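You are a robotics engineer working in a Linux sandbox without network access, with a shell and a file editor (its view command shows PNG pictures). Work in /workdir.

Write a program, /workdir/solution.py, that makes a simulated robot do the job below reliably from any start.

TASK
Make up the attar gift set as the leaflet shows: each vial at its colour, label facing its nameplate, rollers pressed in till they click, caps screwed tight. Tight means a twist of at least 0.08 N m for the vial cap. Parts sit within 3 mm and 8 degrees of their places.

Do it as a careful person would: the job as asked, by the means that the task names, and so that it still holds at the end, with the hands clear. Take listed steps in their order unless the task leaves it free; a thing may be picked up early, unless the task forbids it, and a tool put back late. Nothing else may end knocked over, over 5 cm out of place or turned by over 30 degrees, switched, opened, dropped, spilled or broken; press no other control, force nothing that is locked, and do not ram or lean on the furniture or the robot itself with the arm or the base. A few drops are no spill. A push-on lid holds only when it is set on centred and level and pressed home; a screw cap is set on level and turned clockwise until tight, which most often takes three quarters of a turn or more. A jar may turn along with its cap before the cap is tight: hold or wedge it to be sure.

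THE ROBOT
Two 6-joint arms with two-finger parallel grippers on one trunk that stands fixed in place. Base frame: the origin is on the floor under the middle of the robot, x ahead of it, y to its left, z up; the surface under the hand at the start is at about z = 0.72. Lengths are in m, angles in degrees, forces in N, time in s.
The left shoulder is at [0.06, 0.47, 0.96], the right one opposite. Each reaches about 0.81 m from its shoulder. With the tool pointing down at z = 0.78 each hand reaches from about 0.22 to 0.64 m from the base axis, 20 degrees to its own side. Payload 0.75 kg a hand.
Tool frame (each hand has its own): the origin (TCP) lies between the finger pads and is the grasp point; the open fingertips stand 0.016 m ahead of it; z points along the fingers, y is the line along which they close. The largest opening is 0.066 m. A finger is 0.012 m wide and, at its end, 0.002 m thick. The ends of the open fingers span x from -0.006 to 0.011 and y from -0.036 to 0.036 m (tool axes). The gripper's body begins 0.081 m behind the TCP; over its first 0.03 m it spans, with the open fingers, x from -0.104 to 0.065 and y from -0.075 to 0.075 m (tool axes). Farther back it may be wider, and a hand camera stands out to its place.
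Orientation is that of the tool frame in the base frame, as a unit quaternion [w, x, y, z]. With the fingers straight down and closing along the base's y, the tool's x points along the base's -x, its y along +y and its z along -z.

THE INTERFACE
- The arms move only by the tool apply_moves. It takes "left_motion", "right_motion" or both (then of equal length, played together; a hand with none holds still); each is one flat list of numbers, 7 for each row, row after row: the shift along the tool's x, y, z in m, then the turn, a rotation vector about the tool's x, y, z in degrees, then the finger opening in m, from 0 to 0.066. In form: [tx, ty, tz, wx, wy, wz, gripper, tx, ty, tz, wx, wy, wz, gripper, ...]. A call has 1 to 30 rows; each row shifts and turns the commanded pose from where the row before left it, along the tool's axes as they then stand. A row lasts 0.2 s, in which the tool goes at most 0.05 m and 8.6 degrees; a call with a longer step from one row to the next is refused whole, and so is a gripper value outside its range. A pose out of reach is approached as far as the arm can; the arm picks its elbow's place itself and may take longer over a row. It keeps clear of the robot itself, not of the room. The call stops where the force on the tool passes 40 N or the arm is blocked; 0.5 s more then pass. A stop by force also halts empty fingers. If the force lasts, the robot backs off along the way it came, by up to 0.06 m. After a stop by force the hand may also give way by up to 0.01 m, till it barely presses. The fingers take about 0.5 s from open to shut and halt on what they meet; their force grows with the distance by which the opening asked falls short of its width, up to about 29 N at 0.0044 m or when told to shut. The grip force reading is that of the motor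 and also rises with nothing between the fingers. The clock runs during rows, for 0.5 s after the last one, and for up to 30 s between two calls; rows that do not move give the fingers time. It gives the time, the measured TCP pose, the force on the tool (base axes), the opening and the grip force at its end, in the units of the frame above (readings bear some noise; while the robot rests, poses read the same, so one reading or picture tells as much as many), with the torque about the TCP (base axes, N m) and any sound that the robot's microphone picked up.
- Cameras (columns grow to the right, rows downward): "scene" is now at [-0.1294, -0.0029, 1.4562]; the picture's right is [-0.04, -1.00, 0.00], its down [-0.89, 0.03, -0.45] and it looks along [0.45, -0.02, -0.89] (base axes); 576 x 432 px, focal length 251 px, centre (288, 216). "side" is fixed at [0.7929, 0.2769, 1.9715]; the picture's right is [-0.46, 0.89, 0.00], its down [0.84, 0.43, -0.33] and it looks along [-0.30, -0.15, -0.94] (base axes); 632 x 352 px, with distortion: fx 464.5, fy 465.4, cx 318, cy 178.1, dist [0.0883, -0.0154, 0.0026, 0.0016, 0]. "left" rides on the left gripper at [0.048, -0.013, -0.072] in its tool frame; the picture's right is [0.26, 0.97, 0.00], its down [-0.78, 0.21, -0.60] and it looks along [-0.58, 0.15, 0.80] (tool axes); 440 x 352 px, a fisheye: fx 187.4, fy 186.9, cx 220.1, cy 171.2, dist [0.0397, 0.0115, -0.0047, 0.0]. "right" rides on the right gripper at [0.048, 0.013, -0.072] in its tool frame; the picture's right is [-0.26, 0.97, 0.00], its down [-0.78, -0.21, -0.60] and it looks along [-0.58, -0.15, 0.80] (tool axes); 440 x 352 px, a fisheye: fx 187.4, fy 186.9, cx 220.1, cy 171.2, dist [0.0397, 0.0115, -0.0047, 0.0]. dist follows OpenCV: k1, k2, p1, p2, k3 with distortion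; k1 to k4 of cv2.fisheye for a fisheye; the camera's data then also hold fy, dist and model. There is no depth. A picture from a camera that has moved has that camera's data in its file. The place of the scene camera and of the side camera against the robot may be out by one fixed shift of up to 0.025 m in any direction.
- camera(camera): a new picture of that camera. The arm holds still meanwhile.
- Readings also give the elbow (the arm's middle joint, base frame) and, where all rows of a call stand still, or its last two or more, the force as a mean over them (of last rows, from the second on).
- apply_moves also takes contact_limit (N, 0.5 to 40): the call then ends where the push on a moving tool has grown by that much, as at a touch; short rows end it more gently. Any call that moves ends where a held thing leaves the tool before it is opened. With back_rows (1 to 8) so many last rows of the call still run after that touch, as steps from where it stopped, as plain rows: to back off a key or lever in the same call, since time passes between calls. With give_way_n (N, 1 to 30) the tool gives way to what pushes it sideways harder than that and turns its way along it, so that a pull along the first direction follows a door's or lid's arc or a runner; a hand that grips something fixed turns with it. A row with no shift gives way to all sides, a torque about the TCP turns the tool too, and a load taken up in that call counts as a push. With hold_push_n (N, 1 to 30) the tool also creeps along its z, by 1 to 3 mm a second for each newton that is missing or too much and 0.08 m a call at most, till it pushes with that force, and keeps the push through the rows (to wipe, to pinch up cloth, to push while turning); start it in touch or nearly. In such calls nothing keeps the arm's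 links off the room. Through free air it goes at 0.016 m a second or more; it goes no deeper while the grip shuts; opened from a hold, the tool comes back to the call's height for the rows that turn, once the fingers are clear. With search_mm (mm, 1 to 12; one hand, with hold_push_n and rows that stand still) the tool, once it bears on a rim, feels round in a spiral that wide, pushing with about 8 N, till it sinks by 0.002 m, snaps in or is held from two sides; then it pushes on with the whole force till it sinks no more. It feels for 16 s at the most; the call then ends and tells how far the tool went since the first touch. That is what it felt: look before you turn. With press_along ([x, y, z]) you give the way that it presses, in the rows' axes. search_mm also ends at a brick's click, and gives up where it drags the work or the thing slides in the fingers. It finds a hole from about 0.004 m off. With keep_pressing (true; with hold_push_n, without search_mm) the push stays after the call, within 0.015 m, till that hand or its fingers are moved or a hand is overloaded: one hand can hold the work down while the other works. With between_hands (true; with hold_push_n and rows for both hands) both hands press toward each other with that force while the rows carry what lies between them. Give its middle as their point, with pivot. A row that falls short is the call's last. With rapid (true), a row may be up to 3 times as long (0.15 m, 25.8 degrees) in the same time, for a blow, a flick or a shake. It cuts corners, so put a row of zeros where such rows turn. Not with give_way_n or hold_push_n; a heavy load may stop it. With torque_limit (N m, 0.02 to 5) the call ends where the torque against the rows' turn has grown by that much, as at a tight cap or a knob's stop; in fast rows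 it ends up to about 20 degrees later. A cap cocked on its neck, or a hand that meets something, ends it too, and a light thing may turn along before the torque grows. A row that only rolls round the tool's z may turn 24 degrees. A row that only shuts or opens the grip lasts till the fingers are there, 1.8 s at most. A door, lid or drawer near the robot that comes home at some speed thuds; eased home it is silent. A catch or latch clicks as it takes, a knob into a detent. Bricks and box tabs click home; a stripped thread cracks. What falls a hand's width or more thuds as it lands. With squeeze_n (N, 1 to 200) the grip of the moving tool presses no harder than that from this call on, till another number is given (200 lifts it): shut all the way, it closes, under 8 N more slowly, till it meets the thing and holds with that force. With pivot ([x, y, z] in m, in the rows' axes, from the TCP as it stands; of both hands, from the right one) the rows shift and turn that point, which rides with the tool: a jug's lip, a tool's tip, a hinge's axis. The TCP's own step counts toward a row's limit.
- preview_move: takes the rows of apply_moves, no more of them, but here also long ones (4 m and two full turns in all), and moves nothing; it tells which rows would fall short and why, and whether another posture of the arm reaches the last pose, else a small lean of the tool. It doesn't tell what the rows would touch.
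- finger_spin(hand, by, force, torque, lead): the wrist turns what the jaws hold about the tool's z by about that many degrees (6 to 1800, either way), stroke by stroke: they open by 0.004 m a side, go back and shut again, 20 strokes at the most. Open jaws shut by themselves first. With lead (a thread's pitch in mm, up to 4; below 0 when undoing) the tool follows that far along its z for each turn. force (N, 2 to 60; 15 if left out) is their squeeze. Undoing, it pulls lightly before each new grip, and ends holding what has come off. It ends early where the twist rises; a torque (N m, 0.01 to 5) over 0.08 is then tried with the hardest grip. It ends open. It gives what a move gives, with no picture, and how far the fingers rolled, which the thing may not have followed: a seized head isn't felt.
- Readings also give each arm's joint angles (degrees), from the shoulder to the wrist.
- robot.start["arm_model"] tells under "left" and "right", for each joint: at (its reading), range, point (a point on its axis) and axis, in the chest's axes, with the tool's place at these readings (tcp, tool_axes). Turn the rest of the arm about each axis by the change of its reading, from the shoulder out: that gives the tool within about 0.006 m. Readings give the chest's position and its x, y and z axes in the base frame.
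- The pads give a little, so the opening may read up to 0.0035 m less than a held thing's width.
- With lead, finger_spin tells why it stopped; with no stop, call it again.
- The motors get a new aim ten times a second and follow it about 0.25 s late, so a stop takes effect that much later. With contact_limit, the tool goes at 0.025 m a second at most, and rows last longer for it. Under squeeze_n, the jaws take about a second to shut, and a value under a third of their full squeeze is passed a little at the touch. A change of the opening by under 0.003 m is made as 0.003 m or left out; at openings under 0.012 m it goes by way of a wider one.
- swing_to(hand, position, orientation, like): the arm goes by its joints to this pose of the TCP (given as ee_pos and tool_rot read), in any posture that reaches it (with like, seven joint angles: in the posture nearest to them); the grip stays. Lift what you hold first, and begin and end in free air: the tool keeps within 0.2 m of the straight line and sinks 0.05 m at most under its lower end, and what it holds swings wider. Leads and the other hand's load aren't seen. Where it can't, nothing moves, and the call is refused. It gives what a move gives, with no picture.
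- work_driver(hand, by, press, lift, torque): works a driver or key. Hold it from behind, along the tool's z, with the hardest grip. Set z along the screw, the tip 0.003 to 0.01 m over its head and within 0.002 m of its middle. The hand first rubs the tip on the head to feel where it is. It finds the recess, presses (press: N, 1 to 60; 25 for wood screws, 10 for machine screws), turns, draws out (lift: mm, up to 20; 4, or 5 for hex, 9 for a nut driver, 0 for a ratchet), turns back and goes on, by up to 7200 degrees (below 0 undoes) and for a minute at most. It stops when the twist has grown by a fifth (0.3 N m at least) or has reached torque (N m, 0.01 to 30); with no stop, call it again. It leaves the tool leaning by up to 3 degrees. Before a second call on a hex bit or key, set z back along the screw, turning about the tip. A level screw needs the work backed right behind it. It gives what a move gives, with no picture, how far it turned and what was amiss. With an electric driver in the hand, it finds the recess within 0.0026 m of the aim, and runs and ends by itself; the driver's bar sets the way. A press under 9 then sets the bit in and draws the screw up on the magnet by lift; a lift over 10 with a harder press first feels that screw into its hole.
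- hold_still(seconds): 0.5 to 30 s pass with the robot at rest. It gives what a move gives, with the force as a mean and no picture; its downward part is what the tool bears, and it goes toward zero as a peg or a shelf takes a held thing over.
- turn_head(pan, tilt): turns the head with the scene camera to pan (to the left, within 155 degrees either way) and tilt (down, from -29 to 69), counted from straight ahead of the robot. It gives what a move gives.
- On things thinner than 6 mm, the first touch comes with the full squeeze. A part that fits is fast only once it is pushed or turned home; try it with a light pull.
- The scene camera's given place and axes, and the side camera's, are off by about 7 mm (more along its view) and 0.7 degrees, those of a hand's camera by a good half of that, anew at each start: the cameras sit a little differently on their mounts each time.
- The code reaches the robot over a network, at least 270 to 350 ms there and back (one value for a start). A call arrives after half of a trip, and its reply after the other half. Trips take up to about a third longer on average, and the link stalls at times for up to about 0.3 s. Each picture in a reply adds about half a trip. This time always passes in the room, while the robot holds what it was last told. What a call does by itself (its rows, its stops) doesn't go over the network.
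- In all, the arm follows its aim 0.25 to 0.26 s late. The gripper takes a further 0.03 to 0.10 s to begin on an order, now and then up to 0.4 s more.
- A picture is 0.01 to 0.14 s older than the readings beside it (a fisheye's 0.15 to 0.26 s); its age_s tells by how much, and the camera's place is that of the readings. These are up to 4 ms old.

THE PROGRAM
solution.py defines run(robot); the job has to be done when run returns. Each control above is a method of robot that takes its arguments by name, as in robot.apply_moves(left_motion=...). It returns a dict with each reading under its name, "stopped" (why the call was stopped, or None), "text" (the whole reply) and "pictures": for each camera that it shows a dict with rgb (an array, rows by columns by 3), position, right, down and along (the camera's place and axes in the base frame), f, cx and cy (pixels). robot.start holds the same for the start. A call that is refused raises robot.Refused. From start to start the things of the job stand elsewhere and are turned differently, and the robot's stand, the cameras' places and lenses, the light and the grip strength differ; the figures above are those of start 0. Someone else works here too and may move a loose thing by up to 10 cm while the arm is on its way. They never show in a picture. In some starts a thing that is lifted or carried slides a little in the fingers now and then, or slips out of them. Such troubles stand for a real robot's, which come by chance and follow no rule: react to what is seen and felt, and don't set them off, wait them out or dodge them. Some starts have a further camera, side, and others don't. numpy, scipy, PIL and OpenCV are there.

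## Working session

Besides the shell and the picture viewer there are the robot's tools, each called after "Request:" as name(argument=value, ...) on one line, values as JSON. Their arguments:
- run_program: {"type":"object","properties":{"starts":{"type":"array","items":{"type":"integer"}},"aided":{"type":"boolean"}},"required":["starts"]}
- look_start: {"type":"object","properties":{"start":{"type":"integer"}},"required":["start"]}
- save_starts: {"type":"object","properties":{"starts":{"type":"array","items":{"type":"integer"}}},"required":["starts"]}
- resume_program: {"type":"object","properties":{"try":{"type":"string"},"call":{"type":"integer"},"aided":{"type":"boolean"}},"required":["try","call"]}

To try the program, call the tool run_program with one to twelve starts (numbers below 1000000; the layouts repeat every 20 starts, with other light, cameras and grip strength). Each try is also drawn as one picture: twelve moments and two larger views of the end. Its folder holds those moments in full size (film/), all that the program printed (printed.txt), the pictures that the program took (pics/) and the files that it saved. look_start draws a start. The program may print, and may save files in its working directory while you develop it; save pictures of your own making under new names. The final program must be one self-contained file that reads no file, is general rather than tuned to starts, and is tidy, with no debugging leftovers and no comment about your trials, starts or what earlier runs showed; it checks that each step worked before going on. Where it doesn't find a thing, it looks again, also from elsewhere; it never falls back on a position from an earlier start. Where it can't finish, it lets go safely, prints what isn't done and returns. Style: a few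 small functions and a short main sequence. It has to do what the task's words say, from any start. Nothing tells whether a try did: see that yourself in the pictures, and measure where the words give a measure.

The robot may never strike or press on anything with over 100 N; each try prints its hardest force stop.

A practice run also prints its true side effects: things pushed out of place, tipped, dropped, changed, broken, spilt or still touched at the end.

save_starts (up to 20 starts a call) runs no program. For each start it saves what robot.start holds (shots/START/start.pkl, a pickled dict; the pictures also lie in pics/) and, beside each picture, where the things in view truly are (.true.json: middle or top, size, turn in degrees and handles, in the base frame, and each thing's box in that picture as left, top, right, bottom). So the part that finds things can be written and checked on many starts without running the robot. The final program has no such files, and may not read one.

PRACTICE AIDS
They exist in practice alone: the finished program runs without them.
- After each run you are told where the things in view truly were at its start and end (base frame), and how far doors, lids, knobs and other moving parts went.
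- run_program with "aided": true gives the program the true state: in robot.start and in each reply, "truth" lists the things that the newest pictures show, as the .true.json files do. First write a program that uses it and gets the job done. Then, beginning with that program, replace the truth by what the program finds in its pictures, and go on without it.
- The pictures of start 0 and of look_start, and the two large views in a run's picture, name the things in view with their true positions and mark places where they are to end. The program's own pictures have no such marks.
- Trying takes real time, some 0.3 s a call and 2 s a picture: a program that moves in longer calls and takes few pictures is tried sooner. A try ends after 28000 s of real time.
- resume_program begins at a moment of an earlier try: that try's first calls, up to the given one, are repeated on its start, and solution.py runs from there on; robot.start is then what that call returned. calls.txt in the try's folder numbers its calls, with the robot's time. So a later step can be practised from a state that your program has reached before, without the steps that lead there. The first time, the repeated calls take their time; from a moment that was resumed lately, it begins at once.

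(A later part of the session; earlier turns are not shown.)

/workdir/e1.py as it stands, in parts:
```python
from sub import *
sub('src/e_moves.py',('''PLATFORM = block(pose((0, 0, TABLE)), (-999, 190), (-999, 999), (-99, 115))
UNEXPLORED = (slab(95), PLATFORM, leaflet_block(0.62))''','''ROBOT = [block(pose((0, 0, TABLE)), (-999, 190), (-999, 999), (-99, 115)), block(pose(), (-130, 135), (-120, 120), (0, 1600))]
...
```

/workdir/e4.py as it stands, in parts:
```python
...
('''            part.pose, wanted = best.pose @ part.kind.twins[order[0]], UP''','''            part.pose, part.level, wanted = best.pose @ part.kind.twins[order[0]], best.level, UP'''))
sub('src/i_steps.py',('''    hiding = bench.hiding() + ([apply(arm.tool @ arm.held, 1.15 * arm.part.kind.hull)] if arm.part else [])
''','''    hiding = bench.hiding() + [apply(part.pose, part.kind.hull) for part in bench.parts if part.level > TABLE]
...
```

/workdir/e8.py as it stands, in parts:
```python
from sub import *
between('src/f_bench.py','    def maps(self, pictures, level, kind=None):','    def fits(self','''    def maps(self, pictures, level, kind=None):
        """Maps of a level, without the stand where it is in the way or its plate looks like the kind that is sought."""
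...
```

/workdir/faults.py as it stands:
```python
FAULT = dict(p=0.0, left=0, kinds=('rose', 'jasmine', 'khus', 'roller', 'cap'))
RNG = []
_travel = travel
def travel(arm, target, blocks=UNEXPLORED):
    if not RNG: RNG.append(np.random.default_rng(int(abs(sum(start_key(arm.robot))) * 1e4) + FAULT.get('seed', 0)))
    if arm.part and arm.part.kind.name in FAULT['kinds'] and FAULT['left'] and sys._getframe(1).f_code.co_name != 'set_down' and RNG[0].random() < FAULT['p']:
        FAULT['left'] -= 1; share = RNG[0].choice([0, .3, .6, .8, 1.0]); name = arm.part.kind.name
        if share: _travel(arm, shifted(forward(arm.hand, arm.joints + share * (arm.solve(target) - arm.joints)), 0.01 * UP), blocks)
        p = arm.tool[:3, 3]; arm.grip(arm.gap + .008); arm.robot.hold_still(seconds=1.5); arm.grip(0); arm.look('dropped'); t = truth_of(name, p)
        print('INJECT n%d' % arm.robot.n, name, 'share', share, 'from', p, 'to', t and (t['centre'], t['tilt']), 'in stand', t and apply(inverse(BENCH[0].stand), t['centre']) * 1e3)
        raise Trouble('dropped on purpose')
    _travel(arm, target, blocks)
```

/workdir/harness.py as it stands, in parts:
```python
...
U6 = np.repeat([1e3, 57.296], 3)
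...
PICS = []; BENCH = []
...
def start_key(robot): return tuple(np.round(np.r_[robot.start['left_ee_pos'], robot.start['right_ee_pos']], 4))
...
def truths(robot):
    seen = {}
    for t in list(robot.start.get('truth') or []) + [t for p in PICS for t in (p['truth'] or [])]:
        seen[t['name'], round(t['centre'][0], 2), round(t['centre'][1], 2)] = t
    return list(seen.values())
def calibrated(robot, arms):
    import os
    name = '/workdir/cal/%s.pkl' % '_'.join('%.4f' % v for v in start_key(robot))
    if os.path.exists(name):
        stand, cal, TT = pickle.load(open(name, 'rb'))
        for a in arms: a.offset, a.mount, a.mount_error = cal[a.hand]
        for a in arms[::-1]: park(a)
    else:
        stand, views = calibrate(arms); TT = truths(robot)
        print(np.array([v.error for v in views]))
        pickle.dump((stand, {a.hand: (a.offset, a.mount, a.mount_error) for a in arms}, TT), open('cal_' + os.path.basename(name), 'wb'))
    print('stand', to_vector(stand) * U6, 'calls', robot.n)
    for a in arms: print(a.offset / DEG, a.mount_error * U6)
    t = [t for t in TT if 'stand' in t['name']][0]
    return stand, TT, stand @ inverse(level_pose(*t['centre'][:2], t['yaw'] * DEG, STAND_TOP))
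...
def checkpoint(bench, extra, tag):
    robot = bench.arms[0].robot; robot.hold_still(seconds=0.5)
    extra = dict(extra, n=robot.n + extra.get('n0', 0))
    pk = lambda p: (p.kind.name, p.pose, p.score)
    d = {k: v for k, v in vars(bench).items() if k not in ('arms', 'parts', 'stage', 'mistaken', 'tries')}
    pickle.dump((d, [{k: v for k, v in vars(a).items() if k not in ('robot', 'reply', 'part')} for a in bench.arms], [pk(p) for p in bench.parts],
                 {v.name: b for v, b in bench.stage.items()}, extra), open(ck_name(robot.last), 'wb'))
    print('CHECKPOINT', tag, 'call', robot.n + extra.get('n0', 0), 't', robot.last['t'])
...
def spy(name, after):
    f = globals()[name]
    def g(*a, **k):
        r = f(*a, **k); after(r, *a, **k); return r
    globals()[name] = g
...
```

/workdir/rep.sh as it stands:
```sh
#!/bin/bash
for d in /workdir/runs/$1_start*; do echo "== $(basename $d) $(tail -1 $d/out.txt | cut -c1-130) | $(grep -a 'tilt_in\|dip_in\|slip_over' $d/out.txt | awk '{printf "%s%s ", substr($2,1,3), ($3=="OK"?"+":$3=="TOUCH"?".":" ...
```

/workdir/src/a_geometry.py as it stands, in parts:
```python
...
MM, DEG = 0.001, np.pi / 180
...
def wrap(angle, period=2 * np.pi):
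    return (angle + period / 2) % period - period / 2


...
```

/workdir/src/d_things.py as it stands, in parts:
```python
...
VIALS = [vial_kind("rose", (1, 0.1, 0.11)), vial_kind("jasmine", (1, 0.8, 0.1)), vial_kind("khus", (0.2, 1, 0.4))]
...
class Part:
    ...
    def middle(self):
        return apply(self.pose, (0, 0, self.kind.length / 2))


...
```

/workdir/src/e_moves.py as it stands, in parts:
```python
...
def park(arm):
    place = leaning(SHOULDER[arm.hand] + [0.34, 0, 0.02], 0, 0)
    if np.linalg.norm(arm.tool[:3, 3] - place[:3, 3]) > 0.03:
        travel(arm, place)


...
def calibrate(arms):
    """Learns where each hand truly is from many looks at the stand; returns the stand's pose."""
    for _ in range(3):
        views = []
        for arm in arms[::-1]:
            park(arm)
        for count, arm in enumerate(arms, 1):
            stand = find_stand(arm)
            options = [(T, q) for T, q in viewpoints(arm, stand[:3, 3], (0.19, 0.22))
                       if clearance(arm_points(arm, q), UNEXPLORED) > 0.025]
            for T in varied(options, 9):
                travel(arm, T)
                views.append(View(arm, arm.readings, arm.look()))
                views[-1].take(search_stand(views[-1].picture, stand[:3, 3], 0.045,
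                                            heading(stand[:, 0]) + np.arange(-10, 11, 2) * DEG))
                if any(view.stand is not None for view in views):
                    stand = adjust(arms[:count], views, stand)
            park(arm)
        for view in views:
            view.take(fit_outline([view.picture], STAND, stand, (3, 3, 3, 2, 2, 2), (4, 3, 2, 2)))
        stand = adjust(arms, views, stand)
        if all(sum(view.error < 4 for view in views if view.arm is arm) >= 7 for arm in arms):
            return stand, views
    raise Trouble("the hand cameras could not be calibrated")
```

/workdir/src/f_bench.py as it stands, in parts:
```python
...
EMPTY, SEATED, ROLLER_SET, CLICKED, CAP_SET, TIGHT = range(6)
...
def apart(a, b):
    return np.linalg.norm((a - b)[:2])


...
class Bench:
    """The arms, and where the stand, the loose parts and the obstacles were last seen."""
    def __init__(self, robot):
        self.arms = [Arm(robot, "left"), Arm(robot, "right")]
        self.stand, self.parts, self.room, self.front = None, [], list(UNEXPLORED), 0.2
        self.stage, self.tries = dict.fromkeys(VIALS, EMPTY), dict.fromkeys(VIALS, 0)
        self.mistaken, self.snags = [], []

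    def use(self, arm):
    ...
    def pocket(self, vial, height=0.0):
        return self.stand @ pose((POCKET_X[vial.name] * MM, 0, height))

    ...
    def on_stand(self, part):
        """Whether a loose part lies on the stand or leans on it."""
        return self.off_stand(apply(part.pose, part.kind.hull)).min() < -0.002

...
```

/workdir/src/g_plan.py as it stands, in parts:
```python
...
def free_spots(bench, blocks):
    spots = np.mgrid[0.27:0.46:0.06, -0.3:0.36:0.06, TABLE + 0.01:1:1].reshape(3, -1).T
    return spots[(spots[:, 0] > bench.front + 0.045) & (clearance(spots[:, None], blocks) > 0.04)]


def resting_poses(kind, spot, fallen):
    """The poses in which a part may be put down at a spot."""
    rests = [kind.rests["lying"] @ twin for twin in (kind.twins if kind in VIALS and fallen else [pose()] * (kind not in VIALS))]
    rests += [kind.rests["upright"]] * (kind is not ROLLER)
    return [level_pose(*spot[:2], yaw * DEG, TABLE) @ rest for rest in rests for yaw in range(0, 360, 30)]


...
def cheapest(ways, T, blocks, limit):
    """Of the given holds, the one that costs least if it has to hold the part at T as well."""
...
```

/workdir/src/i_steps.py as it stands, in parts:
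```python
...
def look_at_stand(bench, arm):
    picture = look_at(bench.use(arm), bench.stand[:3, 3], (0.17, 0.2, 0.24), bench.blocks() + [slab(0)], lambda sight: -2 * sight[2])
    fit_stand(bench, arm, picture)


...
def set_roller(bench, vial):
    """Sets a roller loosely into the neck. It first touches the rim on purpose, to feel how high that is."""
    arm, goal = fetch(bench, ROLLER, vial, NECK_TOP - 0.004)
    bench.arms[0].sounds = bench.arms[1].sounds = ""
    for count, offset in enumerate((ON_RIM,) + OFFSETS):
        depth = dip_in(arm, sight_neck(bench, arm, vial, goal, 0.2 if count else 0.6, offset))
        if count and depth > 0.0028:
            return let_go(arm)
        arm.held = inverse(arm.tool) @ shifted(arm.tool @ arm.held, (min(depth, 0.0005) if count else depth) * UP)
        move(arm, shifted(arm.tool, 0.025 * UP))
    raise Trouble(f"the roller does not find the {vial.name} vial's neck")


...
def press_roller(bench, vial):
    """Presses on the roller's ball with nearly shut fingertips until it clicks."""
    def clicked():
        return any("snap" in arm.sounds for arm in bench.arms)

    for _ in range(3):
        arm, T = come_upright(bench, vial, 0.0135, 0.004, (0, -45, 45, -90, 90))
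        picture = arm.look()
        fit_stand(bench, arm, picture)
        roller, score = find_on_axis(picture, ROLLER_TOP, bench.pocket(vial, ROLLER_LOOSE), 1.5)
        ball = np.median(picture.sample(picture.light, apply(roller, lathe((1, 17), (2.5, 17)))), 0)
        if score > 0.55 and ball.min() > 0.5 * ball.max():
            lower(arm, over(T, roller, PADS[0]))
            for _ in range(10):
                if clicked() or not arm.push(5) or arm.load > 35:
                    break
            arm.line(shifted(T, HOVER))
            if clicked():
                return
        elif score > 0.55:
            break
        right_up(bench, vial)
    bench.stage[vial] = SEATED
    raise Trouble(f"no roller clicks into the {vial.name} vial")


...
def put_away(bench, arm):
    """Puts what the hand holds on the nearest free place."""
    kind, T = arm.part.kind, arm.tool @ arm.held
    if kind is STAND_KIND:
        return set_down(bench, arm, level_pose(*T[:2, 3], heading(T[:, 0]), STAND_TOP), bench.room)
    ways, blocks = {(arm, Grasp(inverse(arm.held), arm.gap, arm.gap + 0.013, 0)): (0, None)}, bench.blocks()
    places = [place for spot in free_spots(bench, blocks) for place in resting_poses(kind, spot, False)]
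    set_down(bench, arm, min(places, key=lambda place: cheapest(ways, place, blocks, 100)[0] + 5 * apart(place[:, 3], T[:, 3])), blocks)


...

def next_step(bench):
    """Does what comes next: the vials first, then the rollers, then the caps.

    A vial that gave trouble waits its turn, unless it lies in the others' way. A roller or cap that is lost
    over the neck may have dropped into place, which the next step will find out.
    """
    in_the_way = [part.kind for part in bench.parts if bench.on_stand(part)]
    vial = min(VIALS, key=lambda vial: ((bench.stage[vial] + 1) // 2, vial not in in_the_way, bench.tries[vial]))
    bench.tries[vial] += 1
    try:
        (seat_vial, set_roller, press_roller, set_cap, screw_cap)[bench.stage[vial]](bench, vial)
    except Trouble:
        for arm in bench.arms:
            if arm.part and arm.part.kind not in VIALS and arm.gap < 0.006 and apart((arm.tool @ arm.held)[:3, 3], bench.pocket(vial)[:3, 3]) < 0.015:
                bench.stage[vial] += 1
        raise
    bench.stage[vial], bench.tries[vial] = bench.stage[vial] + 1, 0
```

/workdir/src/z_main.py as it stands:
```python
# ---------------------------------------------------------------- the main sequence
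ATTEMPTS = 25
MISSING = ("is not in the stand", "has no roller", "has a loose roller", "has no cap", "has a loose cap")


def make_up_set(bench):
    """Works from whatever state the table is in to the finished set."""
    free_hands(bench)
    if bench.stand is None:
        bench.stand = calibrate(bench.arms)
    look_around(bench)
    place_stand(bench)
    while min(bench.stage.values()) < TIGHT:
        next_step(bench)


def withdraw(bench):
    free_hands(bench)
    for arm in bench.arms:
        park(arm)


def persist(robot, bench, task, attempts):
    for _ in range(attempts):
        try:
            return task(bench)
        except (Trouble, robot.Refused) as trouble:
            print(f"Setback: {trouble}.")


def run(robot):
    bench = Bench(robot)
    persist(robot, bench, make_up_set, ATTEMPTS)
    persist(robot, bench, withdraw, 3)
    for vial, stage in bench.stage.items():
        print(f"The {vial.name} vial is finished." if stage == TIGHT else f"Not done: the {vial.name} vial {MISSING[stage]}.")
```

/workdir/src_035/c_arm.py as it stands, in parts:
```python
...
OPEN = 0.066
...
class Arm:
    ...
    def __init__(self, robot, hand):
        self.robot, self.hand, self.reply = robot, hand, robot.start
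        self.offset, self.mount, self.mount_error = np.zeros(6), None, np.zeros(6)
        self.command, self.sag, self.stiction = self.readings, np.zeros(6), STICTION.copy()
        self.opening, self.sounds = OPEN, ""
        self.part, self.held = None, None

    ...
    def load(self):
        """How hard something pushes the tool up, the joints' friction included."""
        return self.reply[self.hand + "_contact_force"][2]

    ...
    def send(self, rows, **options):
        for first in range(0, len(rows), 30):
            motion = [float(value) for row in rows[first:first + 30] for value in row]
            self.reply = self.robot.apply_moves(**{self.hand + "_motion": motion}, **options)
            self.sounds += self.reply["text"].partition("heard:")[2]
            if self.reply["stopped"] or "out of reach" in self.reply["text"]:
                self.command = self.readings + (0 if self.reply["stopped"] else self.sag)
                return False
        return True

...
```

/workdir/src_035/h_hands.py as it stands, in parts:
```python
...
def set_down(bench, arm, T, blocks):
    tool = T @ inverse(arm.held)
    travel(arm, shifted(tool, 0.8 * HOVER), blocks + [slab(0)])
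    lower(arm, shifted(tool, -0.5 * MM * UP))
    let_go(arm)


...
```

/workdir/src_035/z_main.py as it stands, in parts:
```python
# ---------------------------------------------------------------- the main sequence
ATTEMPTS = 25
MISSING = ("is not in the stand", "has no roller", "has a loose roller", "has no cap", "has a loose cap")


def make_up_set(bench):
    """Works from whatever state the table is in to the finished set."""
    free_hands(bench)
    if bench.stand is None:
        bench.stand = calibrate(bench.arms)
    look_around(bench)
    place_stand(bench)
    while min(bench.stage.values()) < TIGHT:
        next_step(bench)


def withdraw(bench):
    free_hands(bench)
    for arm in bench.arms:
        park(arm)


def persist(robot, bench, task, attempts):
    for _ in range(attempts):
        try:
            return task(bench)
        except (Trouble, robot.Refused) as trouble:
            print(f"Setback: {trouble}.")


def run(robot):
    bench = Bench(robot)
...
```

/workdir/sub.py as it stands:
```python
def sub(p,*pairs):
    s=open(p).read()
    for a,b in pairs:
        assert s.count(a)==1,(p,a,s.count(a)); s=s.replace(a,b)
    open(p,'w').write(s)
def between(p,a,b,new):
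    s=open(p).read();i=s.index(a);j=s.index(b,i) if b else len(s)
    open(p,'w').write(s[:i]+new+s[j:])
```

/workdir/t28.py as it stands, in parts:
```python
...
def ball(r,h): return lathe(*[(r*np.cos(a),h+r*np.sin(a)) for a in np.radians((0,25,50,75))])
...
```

```bash
cd /workdir && cat > e9.py <<'EOF'
from sub import *
sub('src/c_arm.py',('self.opening, self.sounds = OPEN, ""','self.opening, self.sounds = OPEN, []'),
    ('self.sounds += self.reply["text"].partition("heard:")[2]','self.sounds += self.reply["text"].split("heard:")[1:]'))
sub('src/f_bench.py',("        self.mistaken, self.snags = [], []\n","        self.sounds, self.mistaken, self.snags = {vial: [] for vial in VIALS}, [], []\n"))
sub('src/i_steps.py',('    bench.arms[0].sounds = bench.arms[1].sounds = ""\n',''),
    ('any("snap" in arm.sounds for arm in bench.arms)','any("snap" in sound for sound in bench.sounds[vial])'),
    ("ball.min() > 0.5 * ball.max()","ball.min() > 0.39 * ball.max()"),
    ('''    places = [place for spot in free_spots(bench, blocks) for place in resting_poses(kind, spot, False)]
    set_down(bench, arm, min(places, key=lambda place: cheapest(ways, place, blocks, 100)[0] + 5 * apart(place[:, 3], T[:, 3])), blocks)
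''','''    places = [place for spot in free_spots(bench, blocks) for place in resting_poses(kind, spot, True)]
    costs = [cheapest(ways, place, blocks, 100)[0] + 5 * apart(place[:, 3], T[:, 3]) - 5 * place[2, 2] * (kind in VIALS)
             for place in places]
    set_down(bench, arm, places[np.argmin(costs)], blocks)
'''))
between('src/i_steps.py','def next_step(bench):',None,'''def may_be_in_place(bench, vial):
    """Whether a roller or cap that gave trouble may be on the vial after all: it was lost there, or it cannot be found."""
    lost_there = any(arm.part and arm.gap < 0.006 and apart((arm.tool @ arm.held)[:, 3], bench.pocket(vial)[:, 3]) < 0.015
                     for arm in bench.arms)
    return bench.stage[vial] in (SEATED, CLICKED) and (lost_there or bench.tries[vial] % 3 == 0)


def next_step(bench):
    """Does what comes next: the vials first, then the rollers, then the caps.

    A vial that gave trouble waits its turn, unless it lies in the others' way. Pressing and screwing find out
    for themselves whether their part is there.
    """
    in_the_way = [part.kind for part in bench.parts if bench.on_stand(part)]
    vial = min(VIALS, key=lambda vial: ((bench.stage[vial] + 1) // 2, vial not in in_the_way, bench.tries[vial]))
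    stage = bench.stage[vial]
    bench.tries[vial] += 1
    for arm in bench.arms:
        arm.sounds = bench.sounds[vial]
    try:
        (seat_vial, set_roller, press_roller, set_cap, screw_cap)[stage](bench, vial)
    except Trouble:
        if bench.stage[vial] == stage and may_be_in_place(bench, vial):
            bench.stage[vial] += 1
        raise
    bench.stage[vial], bench.tries[vial] = stage + 1, 0
''')
sub('src/e_moves.py',("            return stand, views\n","            return stand\n"))
sub('harness.py',("stand, views = calibrate(arms); TT = truths(robot)\n        print(np.array([v.error for v in views]))\n","stand = calibrate(arms); TT = truths(robot)\n"),
    ("('arms', 'parts', 'stage', 'mistaken', 'tries')","('arms', 'parts', 'stage', 'mistaken', 'tries', 'sounds')"),
    ("if k not in ('robot', 'reply', 'part')","if k not in ('robot', 'reply', 'part', 'sounds')"))
EOF
python e9.py; python - <<'EOF'
import pickle,glob
D=pickle.load(open('/workdir/runs/039_start32/log.pkl','rb'))
print([l[4]['text'][-300:] for l in D['log'] if 'heard' in l[4]['text']][0])
EOF
```

```text
es: [56.4, 29.3, 0.0, 95.9, 3.4, 57.0, 0.8]
right_elbow: [0.1701, -0.304, 1.1919]
right joints allow a turn about the tool's z of: [170.0, -170.0]
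chest position: [-0.0, 0.0, 0.9599]
chest axes: [[1.0, 0.0, 0.0003], [0.0, 1.0, -0.0001], [-0.0003, 0.0001, 1.0]]
head pan, tilt: [9.2, 62.2]
heard: snap
```

```bash
cd /workdir && cat > e10.py <<'EOF'
from sub import *
sub('src/z_main.py',("except (Trouble, robot.Refused) as trouble:","except (Trouble, robot.Refused, ValueError, IndexError, cv2.error) as trouble:"))
EOF
python e10.py; echo 'real_run = run' > keep.py; cat > exp_real.py <<'EOF'
_binit = Bench.__init__
def binit(s, robot): _binit(s, robot); BENCH.append(s)
Bench.__init__ = binit
_mus = make_up_set
COUNT = [0]
def make_up_set(bench):
    try: _mus(bench)
    except Exception as e:
        COUNT[0] += 1; print('TROUBLE n%d' % bench.arms[0].robot.n, e)
        if not isinstance(e, Trouble): traceback.print_exc(file=sys.stdout)
        raise
spy('next_step', lambda r, bench: checkpoint(bench, {}, ''.join(map(str, bench.stage.values()))))
spy('look_around', lambda r, bench: print('survey', ['%s %.2f %s' % (p.kind.name, p.score, p.middle[:2]) for p in bench.parts]))
_cal = calibrate
def calibrate(arms):
    stand = _cal(arms); robot = arms[0].robot
    pickle.dump((stand, {a.hand: (a.offset, a.mount, a.mount_error) for a in arms}, truths(robot)), open('cal_%s.pkl' % '_'.join('%.4f' % v for v in start_key(robot)), 'wb'))
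    print('calibrated n%d' % robot.n, [(a.offset / DEG, a.mount_error * U6) for a in arms]); return stand
def main(robot):
    real_run(robot); bench = BENCH[0]
    try:
        look_at_stand(bench, bench.arms[0]); TT = PICS[-1]['truth']; S = [t for t in TT if 'stand' in t['name']][0]
        near = [t for t in TT if np.linalg.norm(np.array(t['centre'][:2]) - S['centre'][:2]) < .07]
        verdict = 'yaws %s z %s' % ([int(wrap(t['yaw'] - S['yaw'], 360)) for t in near if 'attar vial' in t['name']], sorted(int(round(t['centre'][2] * 1e3)) for t in near if t is not S))
    except Exception as e: verdict = repr(e)
    for arm in bench.arms: park(arm)
    print('END', list(bench.stage.values()), 'troubles', COUNT[0], verdict)
    print(list(bench.stage.values()), 'troubles', COUNT[0])
EOF
sed -i 's/tail -1 \$d\/out.txt/grep -a "^END" $d\/out.txt/' rep.sh
cat > dbuild.sh <<'EOF'
#!/bin/bash
cd /workdir; ./build.sh src/z_main.py keep.py harness.py faults.py exp_real.py "$@"
EOF
chmod +x dbuild.sh; ./dbuild.sh; rm -rf src_039; cp -r src src_039
```

```text
(no output)
```

Request:
run_program(starts=[40,41,42,43,44,45,46,47,48,49], aided=true)

```text
start 40: the program ran to its end; ended at 1707 s after 831 calls; force stops 0; side effects: none; picture: runs/040_start40/film.png
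truly, at the start (base frame, m): attar gift stand middle [0.485, 0.002, 0.732], turned 151.0 degrees; rose attar vial middle [0.527, -0.17, 0.75], turned 90.0 degrees; jasmine attar vial middle [0.567, -0.125, 0.75], turned 30.0 degrees; khus attar vial middle [0.291, -0.125, 0.75], turned -87.0 degrees; roller plug middle [0.428, 0.217, 0.727], turned -162.0 degrees; vial cap middle [0.281, 0.079, 0.731], turned 138.0 degrees; roller plug middle [0.479, 0.336, 0.727], turned -47.0 degrees; vial cap middle [0.38, 0.214, 0.731], turned 80.0 degrees; roller plug middle [0.3, 0.26, 0.727], turned -111.0 degrees; vial cap middle [0.446, 0.422, 0.731], turned -178.0 degrees; leaflet middle [0.751, 0.118, 0.853], turned -94.0 degrees
truly, at the end (base frame, m): attar gift stand middle [0.334, -0.048, 0.732], turned -178.0 degrees; rose attar vial middle [0.389, -0.046, 0.758], turned -176.0 degrees; jasmine attar vial middle [0.333, -0.048, 0.758], turned -177.0 degrees; khus attar vial middle [0.278, -0.05, 0.758], turned 179.0 degrees; roller plug middle [0.333, -0.048, 0.791], turned 96.0 degrees; vial cap middle [0.333, -0.048, 0.791], turned 113.0 degrees; roller plug middle [0.389, -0.046, 0.791], turned 59.0 degrees; vial cap middle [0.278, -0.05, 0.792], turned -105.0 degrees; roller plug middle [0.278, -0.05, 0.791], turned 66.0 degrees; vial cap middle [0.389, -0.046, 0.791], turned -161.0 degrees; new dial middle [0.49, -0.49, 0.727], turned -90.0 degrees; knurled dome nut middle [0.42, -0.74, 0.784], turned -90.0 degrees; minute hand middle [0.439, -0.74, 0.774], turned -90.0 degrees; hour hand middle [0.432, -0.74, 0.765], turned -90.0 degrees; knurled ring nut middle [0.42, -0.74, 0.757], turned -90.0 degrees; stained dial middle [0.42, -0.74, 0.757],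 turned -90.0 degrees
91, 791, 791, 792]
[5, 5, 5] troubles 1

start 41: the program ran to its end; ended at 1796 s after 817 calls; force stops 0; side effects: none; picture: runs/040_start41/film.png
truly, at the start (base frame, m): attar gift stand middle [0.475, 0.044, 0.732], turned -45.0 degrees; rose attar vial middle [0.51, -0.096, 0.75], turned -142.0 degrees; jasmine attar vial middle [0.462, -0.224, 0.75], turned -19.0 degrees; khus attar vial middle [0.478, -0.174, 0.75], turned 129.0 degrees; roller plug middle [0.6, 0.071, 0.727], turned -115.0 degrees; vial cap middle [0.272, 0.041, 0.731], turned 58.0 degrees; vial cap middle [0.306, 0.203, 0.731], turned 168.0 degrees; roller plug middle [0.371, 0.171, 0.727], turned 130.0 degrees; vial cap middle [0.368, 0.337, 0.731], turned 107.0 degrees; leaflet middle [0.742, -0.054, 0.853], turned -94.0 degrees; new dial middle [0.49, -0.49, 0.727], turned -90.0 degrees
truly, at the end (base frame, m): attar gift stand middle [0.339, -0.052, 0.732], turned -1.0 degrees; rose attar vial middle [0.283, -0.051, 0.758], turned -5.0 degrees; jasmine attar vial middle [0.34, -0.052, 0.758], turned -3.0 degrees; khus attar vial middle [0.395, -0.054, 0.758], turned -2.0 degrees; vial cap middle [0.395, -0.054, 0.791], turned 149.0 degrees; vial cap middle [0.34, -0.052, 0.792], turned -115.0 degrees; vial cap middle [0.283, -0.051, 0.791], turned -126.0 degrees; new dial middle [0.49, -0.49, 0.727], turned -90.0 degrees; knurled dome nut middle [0.42, -0.74, 0.784], turned -90.0 degrees; minute hand middle [0.44, -0.74, 0.774], turned -90.0 degrees; hour hand middle [0.432, -0.74, 0.765], turned -90.0 degrees; knurled ring nut middle [0.42, -0.74, 0.757], turned -90.0 degrees; stained dial middle [0.42, -0.74, 0.757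], turned -90.0 degrees; onyx clock case middle [0.414, -0.74, 0.752], turned -90.0 degrees
58, 791, 791, 792]
[5, 5, 5] troubles 0

start 42: the program ran to its end; ended at 2151 s after 1010 calls; force stops 0; side effects: none; picture: runs/040_start42/film.png
truly, at the start (base frame, m): attar gift stand middle [0.515, -0.023, 0.732], turned 20.0 degrees; rose attar vial middle [0.613, -0.146, 0.75], turned -65.0 degrees; jasmine attar vial middle [0.541, -0.142, 0.75], turned -63.0 degrees; khus attar vial middle [0.334, -0.106, 0.75], turned 146.0 degrees; roller plug middle [0.33, -0.003, 0.727], turned 86.0 degrees; vial cap middle [0.38, 0.089, 0.731], turned -49.0 degrees; roller plug middle [0.515, 0.103, 0.727], turned 74.0 degrees; vial cap middle [0.412, 0.213, 0.731], turned -153.0 degrees; roller plug middle [0.494, 0.246, 0.727], turned 146.0 degrees; vial cap middle [0.37, 0.142, 0.731], turned 70.0 degrees
truly, at the end (base frame, m): attar gift stand middle [0.344, 0.017, 0.732], turned 100.0 degrees; rose attar vial middle [0.353, -0.039, 0.758], turned 100.0 degrees; jasmine attar vial middle [0.344, 0.016, 0.758], turned 101.0 degrees; khus attar vial middle [0.334, 0.072, 0.758], turned 97.0 degrees; vial cap middle [0.334, 0.072, 0.791], turned -157.0 degrees; vial cap middle [0.353, -0.039, 0.791], turned -36.0 degrees; vial cap middle [0.344, 0.016, 0.791], turned -171.0 degrees; new dial middle [0.54, -0.49, 0.727], turned -90.0 degrees; knurled dome nut middle [0.47, -0.74, 0.784], turned -90.0 degrees; minute hand middle [0.489, -0.74, 0.774], turned -90.0 degrees; hour hand middle [0.482, -0.74, 0.765], turned -90.0 degrees; knurled ring nut middle [0.47, -0.74, 0.757], turned -90.0 degrees; stained dial middle [0.47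, -0.74, 0.757], turned -90.0 degrees; onyx clock case middle [0.464, -0.74, 0.752], turned -90.0 degrees
91, 791, 791, 791]
[5, 5, 5] troubles 1

start 43: the program ran to its end; ended at 3498 s after 1609 calls; force stops 0; side effects: none; picture: runs/040_start43/film.png
truly, at the start (base frame, m): attar gift stand middle [0.47, 0.029, 0.732], turned 16.0 degrees; rose attar vial middle [0.435, -0.089, 0.75], turned -83.0 degrees; jasmine attar vial middle [0.495, -0.102, 0.75], turned 66.0 degrees; khus attar vial middle [0.416, -0.166, 0.75], turned -28.0 degrees; roller plug middle [0.455, 0.365, 0.727], turned -12.0 degrees; vial cap middle [0.326, 0.075, 0.731], turned -139.0 degrees; roller plug middle [0.467, 0.265, 0.727], turned 133.0 degrees; vial cap middle [0.4, 0.196, 0.731], turned 109.0 degrees; roller plug middle [0.348, 0.274, 0.727], turned 137.0 degrees; vial cap middle [0.327, 0.204, 0.731], turned 90.0 degrees
truly, at the end (base frame, m): attar gift stand middle [0.321, -0.059, 0.732], turned 92.0 degrees; rose attar vial middle [0.323, -0.115, 0.758], turned 92.0 degrees; jasmine attar vial middle [0.321, -0.059, 0.758], turned 92.0 degrees; khus attar vial middle [0.319, -0.003, 0.758], turned 92.0 degrees; roller plug middle [0.323, -0.115, 0.791], turned 97.0 degrees; vial cap middle [0.326, 0.075, 0.731], turned -139.0 degrees; roller plug middle [0.319, -0.003, 0.791], turned 20.0 degrees; vial cap middle [0.4, 0.196, 0.731], turned 109.0 degrees; roller plug middle [0.396, 0.063, 0.727], turned -31.0 degrees; vial cap middle [0.327, 0.204, 0.731], turned 90.0 degrees; new dial middle [0.49, -0.49, 0.727], turned -90.0 degrees; knurled dome nut middle [0.42, -0.74, 0.784], turned -90.0 degrees; minute hand middle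 [0.439, -0.74, 0.774], turned -90.0 degrees; hour hand middle [0.432, -0.74, 0.765], turned -90.0 degrees; knurled ring nut middle [0.42, -0.74, 0.757], turned -90.0 degrees; stained dial middle [0.42, -0.74, 0.757], turned -90.0 degrees
8, 758, 791, 791]
[3, 2, 3] troubles 25

start 44: the program ran to its end; ended at 2314 s after 1060 calls; force stops 0; side effects: none; picture: runs/040_start44/film.png
truly, at the start (base frame, m): attar gift stand middle [0.418, 0.071, 0.732], turned 106.0 degrees; rose attar vial middle [0.495, -0.154, 0.75], turned -127.0 degrees; jasmine attar vial middle [0.521, -0.228, 0.75], turned -134.0 degrees; khus attar vial middle [0.426, -0.205, 0.75], turned -69.0 degrees; roller plug middle [0.613, 0.187, 0.727], turned 75.0 degrees; vial cap middle [0.56, 0.116, 0.731], turned -116.0 degrees; roller plug middle [0.579, 0.233, 0.727], turned 65.0 degrees; vial cap middle [0.288, 0.205, 0.731], turned -103.0 degrees; roller plug middle [0.266, 0.145, 0.727], turned 78.0 degrees; vial cap middle [0.379, 0.225, 0.731], turned -125.0 degrees; leaflet middle [0.756, 0.051, 0.853], turned -93.0 degrees
truly, at the end (base frame, m): attar gift stand middle [0.337, -0.024, 0.732], turned 119.0 degrees; rose attar vial middle [0.364, -0.073, 0.758], turned 118.0 degrees; jasmine attar vial middle [0.337, -0.023, 0.758], turned 120.0 degrees; khus attar vial middle [0.31, 0.025, 0.758], turned 117.0 degrees; vial cap middle [0.31, 0.025, 0.792], turned -133.0 degrees; vial cap middle [0.337, -0.023, 0.792], turned -112.0 degrees; vial cap middle [0.364, -0.073, 0.791], turned -131.0 degrees; new dial middle [0.49, -0.49, 0.727], turned -90.0 degrees; knurled dome nut middle [0.42, -0.74, 0.784], turned -90.0 degrees; minute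 hand middle [0.439, -0.74, 0.774], turned -90.0 degrees; hour hand middle [0.432, -0.74, 0.765], turned -90.0 degrees; knurled ring nut middle [0.42, -0.74, 0.757], turned -90.0 degrees; stained dial middle [0.42, -0.74, 0.757], turned -90.0 degrees; onyx clock case middle [0.414, -0.74, 0.752], turned -90.0 degrees
91, 791, 792, 792]
[5, 5, 5] troubles 2

start 45: the program ran to its end; ended at 1868 s after 888 calls; force stops 0; side effects: none; picture: runs/040_start45/film.png
truly, at the start (base frame, m): attar gift stand middle [0.519, 0.009, 0.732], turned 95.0 degrees; rose attar vial middle [0.502, -0.22, 0.75], turned -153.0 degrees; jasmine attar vial middle [0.563, -0.15, 0.75], turned 93.0 degrees; khus attar vial middle [0.369, -0.1, 0.75], turned -34.0 degrees; roller plug middle [0.307, 0.32, 0.727], turned -55.0 degrees; vial cap middle [0.468, 0.265, 0.731], turned 64.0 degrees; roller plug middle [0.604, 0.164, 0.727], turned -30.0 degrees; vial cap middle [0.458, 0.342, 0.731], turned -31.0 degrees; roller plug middle [0.523, 0.26, 0.727], turned -174.0 degrees; vial cap middle [0.6, 0.399, 0.731], turned 126.0 degrees
truly, at the end (base frame, m): attar gift stand middle [0.354, -0.024, 0.732], turned 83.0 degrees; rose attar vial middle [0.348, -0.08, 0.758], turned 82.0 degrees; jasmine attar vial middle [0.354, -0.024, 0.758], turned 84.0 degrees; khus attar vial middle [0.361, 0.032, 0.758], turned 83.0 degrees; vial cap middle [0.354, -0.024, 0.791], turned -83.0 degrees; vial cap middle [0.361, 0.032, 0.791], turned -156.0 degrees; vial cap middle [0.348, -0.08, 0.791], turned -126.0 degrees; new dial middle [0.54, -0.44, 0.727], turned -90.0 degrees; knurled dome nut middle [0.47, -0.69, 0.784], turned -90.0 degrees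; minute hand middle [0.489, -0.69, 0.774], turned -90.0 degrees; hour hand middle [0.482, -0.69, 0.765], turned -90.0 degrees; knurled ring nut middle [0.47, -0.69, 0.757], turned -90.0 degrees; stained dial middle [0.47, -0.69, 0.757], turned -90.0 degrees; onyx clock case middle [0.464, -0.69, 0.752], turned -90.0 degrees
91, 791, 791, 791]
[5, 5, 5] troubles 1

start 46: the program ran to its end; ended at 1844 s after 843 calls; force stops 0; side effects: none; picture: runs/040_start46/film.png
truly, at the start (base frame, m): attar gift stand middle [0.504, -0.091, 0.732], turned -27.0 degrees; rose attar vial middle [0.519, -0.312, 0.75], turned -47.0 degrees; jasmine attar vial middle [0.589, -0.197, 0.75], turned 29.0 degrees; khus attar vial middle [0.305, -0.122, 0.75], turned -130.0 degrees; roller plug middle [0.336, 0.087, 0.727], turned -84.0 degrees; vial cap middle [0.341, 0.142, 0.731], turned -57.0 degrees; roller plug middle [0.385, 0.208, 0.727], turned -104.0 degrees; vial cap middle [0.415, 0.153, 0.731], turned 71.0 degrees; roller plug middle [0.544, 0.008, 0.727], turned 31.0 degrees; vial cap middle [0.422, 0.278, 0.731], turned 176.0 degrees
truly, at the end (base frame, m): attar gift stand middle [0.344, -0.035, 0.732], turned -29.0 degrees; rose attar vial middle [0.295, -0.008, 0.758], turned -31.0 degrees; jasmine attar vial middle [0.344, -0.035, 0.758], turned -29.0 degrees; khus attar vial middle [0.393, -0.062, 0.758], turned -27.0 degrees; roller plug middle [0.393, -0.062, 0.791], turned 62.0 degrees; vial cap middle [0.295, -0.008, 0.792], turned -157.0 degrees; roller plug middle [0.344, -0.035, 0.791], turned 59.0 degrees; vial cap middle [0.344, -0.035, 0.791], turned -134.0 degrees; roller plug middle [0.295, -0.008, 0.791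], turned -64.0 degrees; vial cap middle [0.393, -0.062, 0.791], turned 103.0 degrees; new dial middle [0.49, -0.49, 0.727], turned -90.0 degrees; knurled dome nut middle [0.42, -0.74, 0.784], turned -90.0 degrees; minute hand middle [0.439, -0.74, 0.774], turned -90.0 degrees; hour hand middle [0.432, -0.74, 0.765], turned -90.0 degrees; knurled ring nut middle [0.42, -0.74, 0.757], turned -90.0 degrees; stained dial middle [0.42, -0.74, 0.757], turned -90.0 degrees
91, 791, 791, 792]
[5, 5, 5] troubles 1

start 47: the program ran to its end; ended at 2479 s after 1190 calls; force stops 0; side effects: none; picture: runs/040_start47/film.png
truly, at the start (base frame, m): attar gift stand middle [0.403, -0.008, 0.732], turned -180.0 degrees; rose attar vial middle [0.477, -0.293, 0.75], turned 173.0 degrees; jasmine attar vial middle [0.384, -0.173, 0.75], turned -121.0 degrees; khus attar vial middle [0.26, -0.127, 0.75], turned -56.0 degrees; roller plug middle [0.517, 0.098, 0.727], turned 145.0 degrees; vial cap middle [0.321, 0.139, 0.731], turned 136.0 degrees; roller plug middle [0.602, 0.213, 0.727], turned -107.0 degrees; vial cap middle [0.357, 0.078, 0.731], turned -29.0 degrees; roller plug middle [0.282, -0.001, 0.727], turned -122.0 degrees; vial cap middle [0.342, 0.284, 0.731], turned -42.0 degrees; leaflet middle [0.75, 0.073, 0.853], turned -96.0 degrees
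truly, at the end (base frame, m): attar gift stand middle [0.342, -0.048, 0.732], turned -174.0 degrees; rose attar vial middle [0.398, -0.042, 0.758], turned -175.0 degrees; jasmine attar vial middle [0.342, -0.048, 0.758], turned -173.0 degrees; khus attar vial middle [0.286, -0.054, 0.758], turned -172.0 degrees; vial cap middle [0.398, -0.042, 0.791], turned -133.0 degrees; vial cap middle [0.286, -0.054, 0.792], turned -93.0 degrees; vial cap middle [0.342, -0.048, 0.791], turned -125.0 degrees; new dial middle [0.49, -0.49, 0.727], turned -90.0 degrees; knurled dome nut middle [0.42, -0.74, 0.784], turned -90.0 degrees; minute hand middle [0.439, -0.74, 0.774], turned -90.0 degrees; hour hand middle [0.432, -0.74, 0.765], turned -90.0 degrees; knurled ring nut middle [0.42, -0.74, 0.757], turned -90.0 degrees; stained dial middle [0.42, -0.74, 0.757], turned -90.0 degrees; onyx clock case middle [0.414, -0.74, 0.752], turned -90.0 degrees
58, 791, 791, 792]
[5, 5, 5] troubles 6

start 48: the program ran to its end; ended at 8754 s after 3334 calls; force stops 0; side effects: none; picture: runs/040_start48/film.png
truly, at the start (base frame, m): attar gift stand middle [0.482, 0.092, 0.732], turned -104.0 degrees; rose attar vial middle [0.436, -0.184, 0.75], turned -104.0 degrees; jasmine attar vial middle [0.484, -0.076, 0.75], turned -167.0 degrees; khus attar vial middle [0.325, -0.122, 0.75], turned -46.0 degrees; roller plug middle [0.247, 0.059, 0.727], turned 176.0 degrees; vial cap middle [0.326, 0.135, 0.731], turned -42.0 degrees; roller plug middle [0.391, 0.355, 0.727], turned -90.0 degrees; vial cap middle [0.235, 0.126, 0.731], turned -178.0 degrees; roller plug middle [0.294, -0.01, 0.727], turned -164.0 degrees; vial cap middle [0.314, 0.247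, 0.731], turned 72.0 degrees; leaflet middle [0.727, 0.089, 0.853], turned -92.0 degrees; new dial middle [0.44, -0.44, 0.727], turned -90.0 degrees
truly, at the end (base frame, m): attar gift stand middle [0.407, -0.032, 0.732], turned -64.0 degrees; rose attar vial middle [0.382, 0.018, 0.758], turned -64.0 degrees; jasmine attar vial middle [0.407, -0.031, 0.758], turned -64.0 degrees; khus attar vial middle [0.431, -0.083, 0.758], turned -64.0 degrees; roller plug middle [0.382, 0.018, 0.791], turned 56.0 degrees; vial cap middle [0.326, 0.135, 0.731], turned -42.0 degrees; roller plug middle [0.455, 0.061, 0.727], turned 150.0 degrees; vial cap middle [0.235, 0.126, 0.731], turned -178.0 degrees; roller plug middle [0.407, -0.031, 0.791], turned -33.0 degrees; vial cap middle [0.314, 0.247, 0.731], turned 72.0 degrees; new dial middle [0.44, -0.44, 0.727], turned -90.0 degrees; knurled dome nut middle [0.37, -0.69, 0.784], turned -90.0 degrees; minute hand middle [0.39, -0.69, 0.774], turned -90.0 degrees; hour hand middle [0.382, -0.69, 0.765], turned -90.0 degrees; knurled ring nut middle [0.37, -0.69, 0.757], turned -90.0 degrees; stained dial middle [0.37, -0.69, 0.757], turned -90.0 degrees
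8, 758, 791, 791]
[3, 3, 2] troubles 25

start 49: the program ran to its end; ended at 1992 s after 929 calls; force stops 0; side effects: none; picture: runs/040_start49/film.png
truly, at the start (base frame, m): attar gift stand middle [0.489, 0.013, 0.732], turned -86.0 degrees; rose attar vial middle [0.417, -0.181, 0.75], turned 142.0 degrees; jasmine attar vial middle [0.51, -0.17, 0.75], turned -44.0 degrees; khus attar vial middle [0.309, -0.157, 0.75], turned -20.0 degrees; roller plug middle [0.395, 0.138, 0.727], turned 102.0 degrees; vial cap middle [0.367, 0.057, 0.731], turned 4.0 degrees; roller plug middle [0.415, 0.22, 0.727], turned -123.0 degrees; vial cap middle [0.257, 0.138, 0.731], turned 104.0 degrees; roller plug middle [0.28, -0.045, 0.727], turned 39.0 degrees; vial cap middle [0.4, 0.317, 0.731], turned 41.0 degrees; leaflet middle [0.74, 0.006, 0.853], turned -95.0 degrees
truly, at the end (base frame, m): attar gift stand middle [0.358, -0.037, 0.732], turned -42.0 degrees; rose attar vial middle [0.316, 0.0, 0.758], turned -44.0 degrees; jasmine attar vial middle [0.358, -0.037, 0.758], turned -44.0 degrees; khus attar vial middle [0.4, -0.074, 0.758], turned -43.0 degrees; vial cap middle [0.316, 0.0, 0.791], turned -164.0 degrees; vial cap middle [0.4, -0.074, 0.791], turned -111.0 degrees; vial cap middle [0.358, -0.037, 0.791], turned -125.0 degrees; new dial middle [0.44, -0.49, 0.727], turned -90.0 degrees; knurled dome nut middle [0.37, -0.74, 0.784], turned -90.0 degrees; minute hand middle [0.389, -0.74, 0.774], turned -90.0 degrees; hour hand middle [0.382, -0.74, 0.765], turned -90.0 degrees; knurled ring nut middle [0.37, -0.74, 0.757], turned -90.0 degrees; stained dial middle [0.37, -0.74, 0.757], turned -90.0 degrees; onyx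 clock case middle [0.364, -0.74, 0.752], turned -90.0 degrees; leaflet middle [0.719, -0.74, 0.853], turned -90.0 degrees
58, 791, 791, 791]
[5, 5, 5] troubles 1
```

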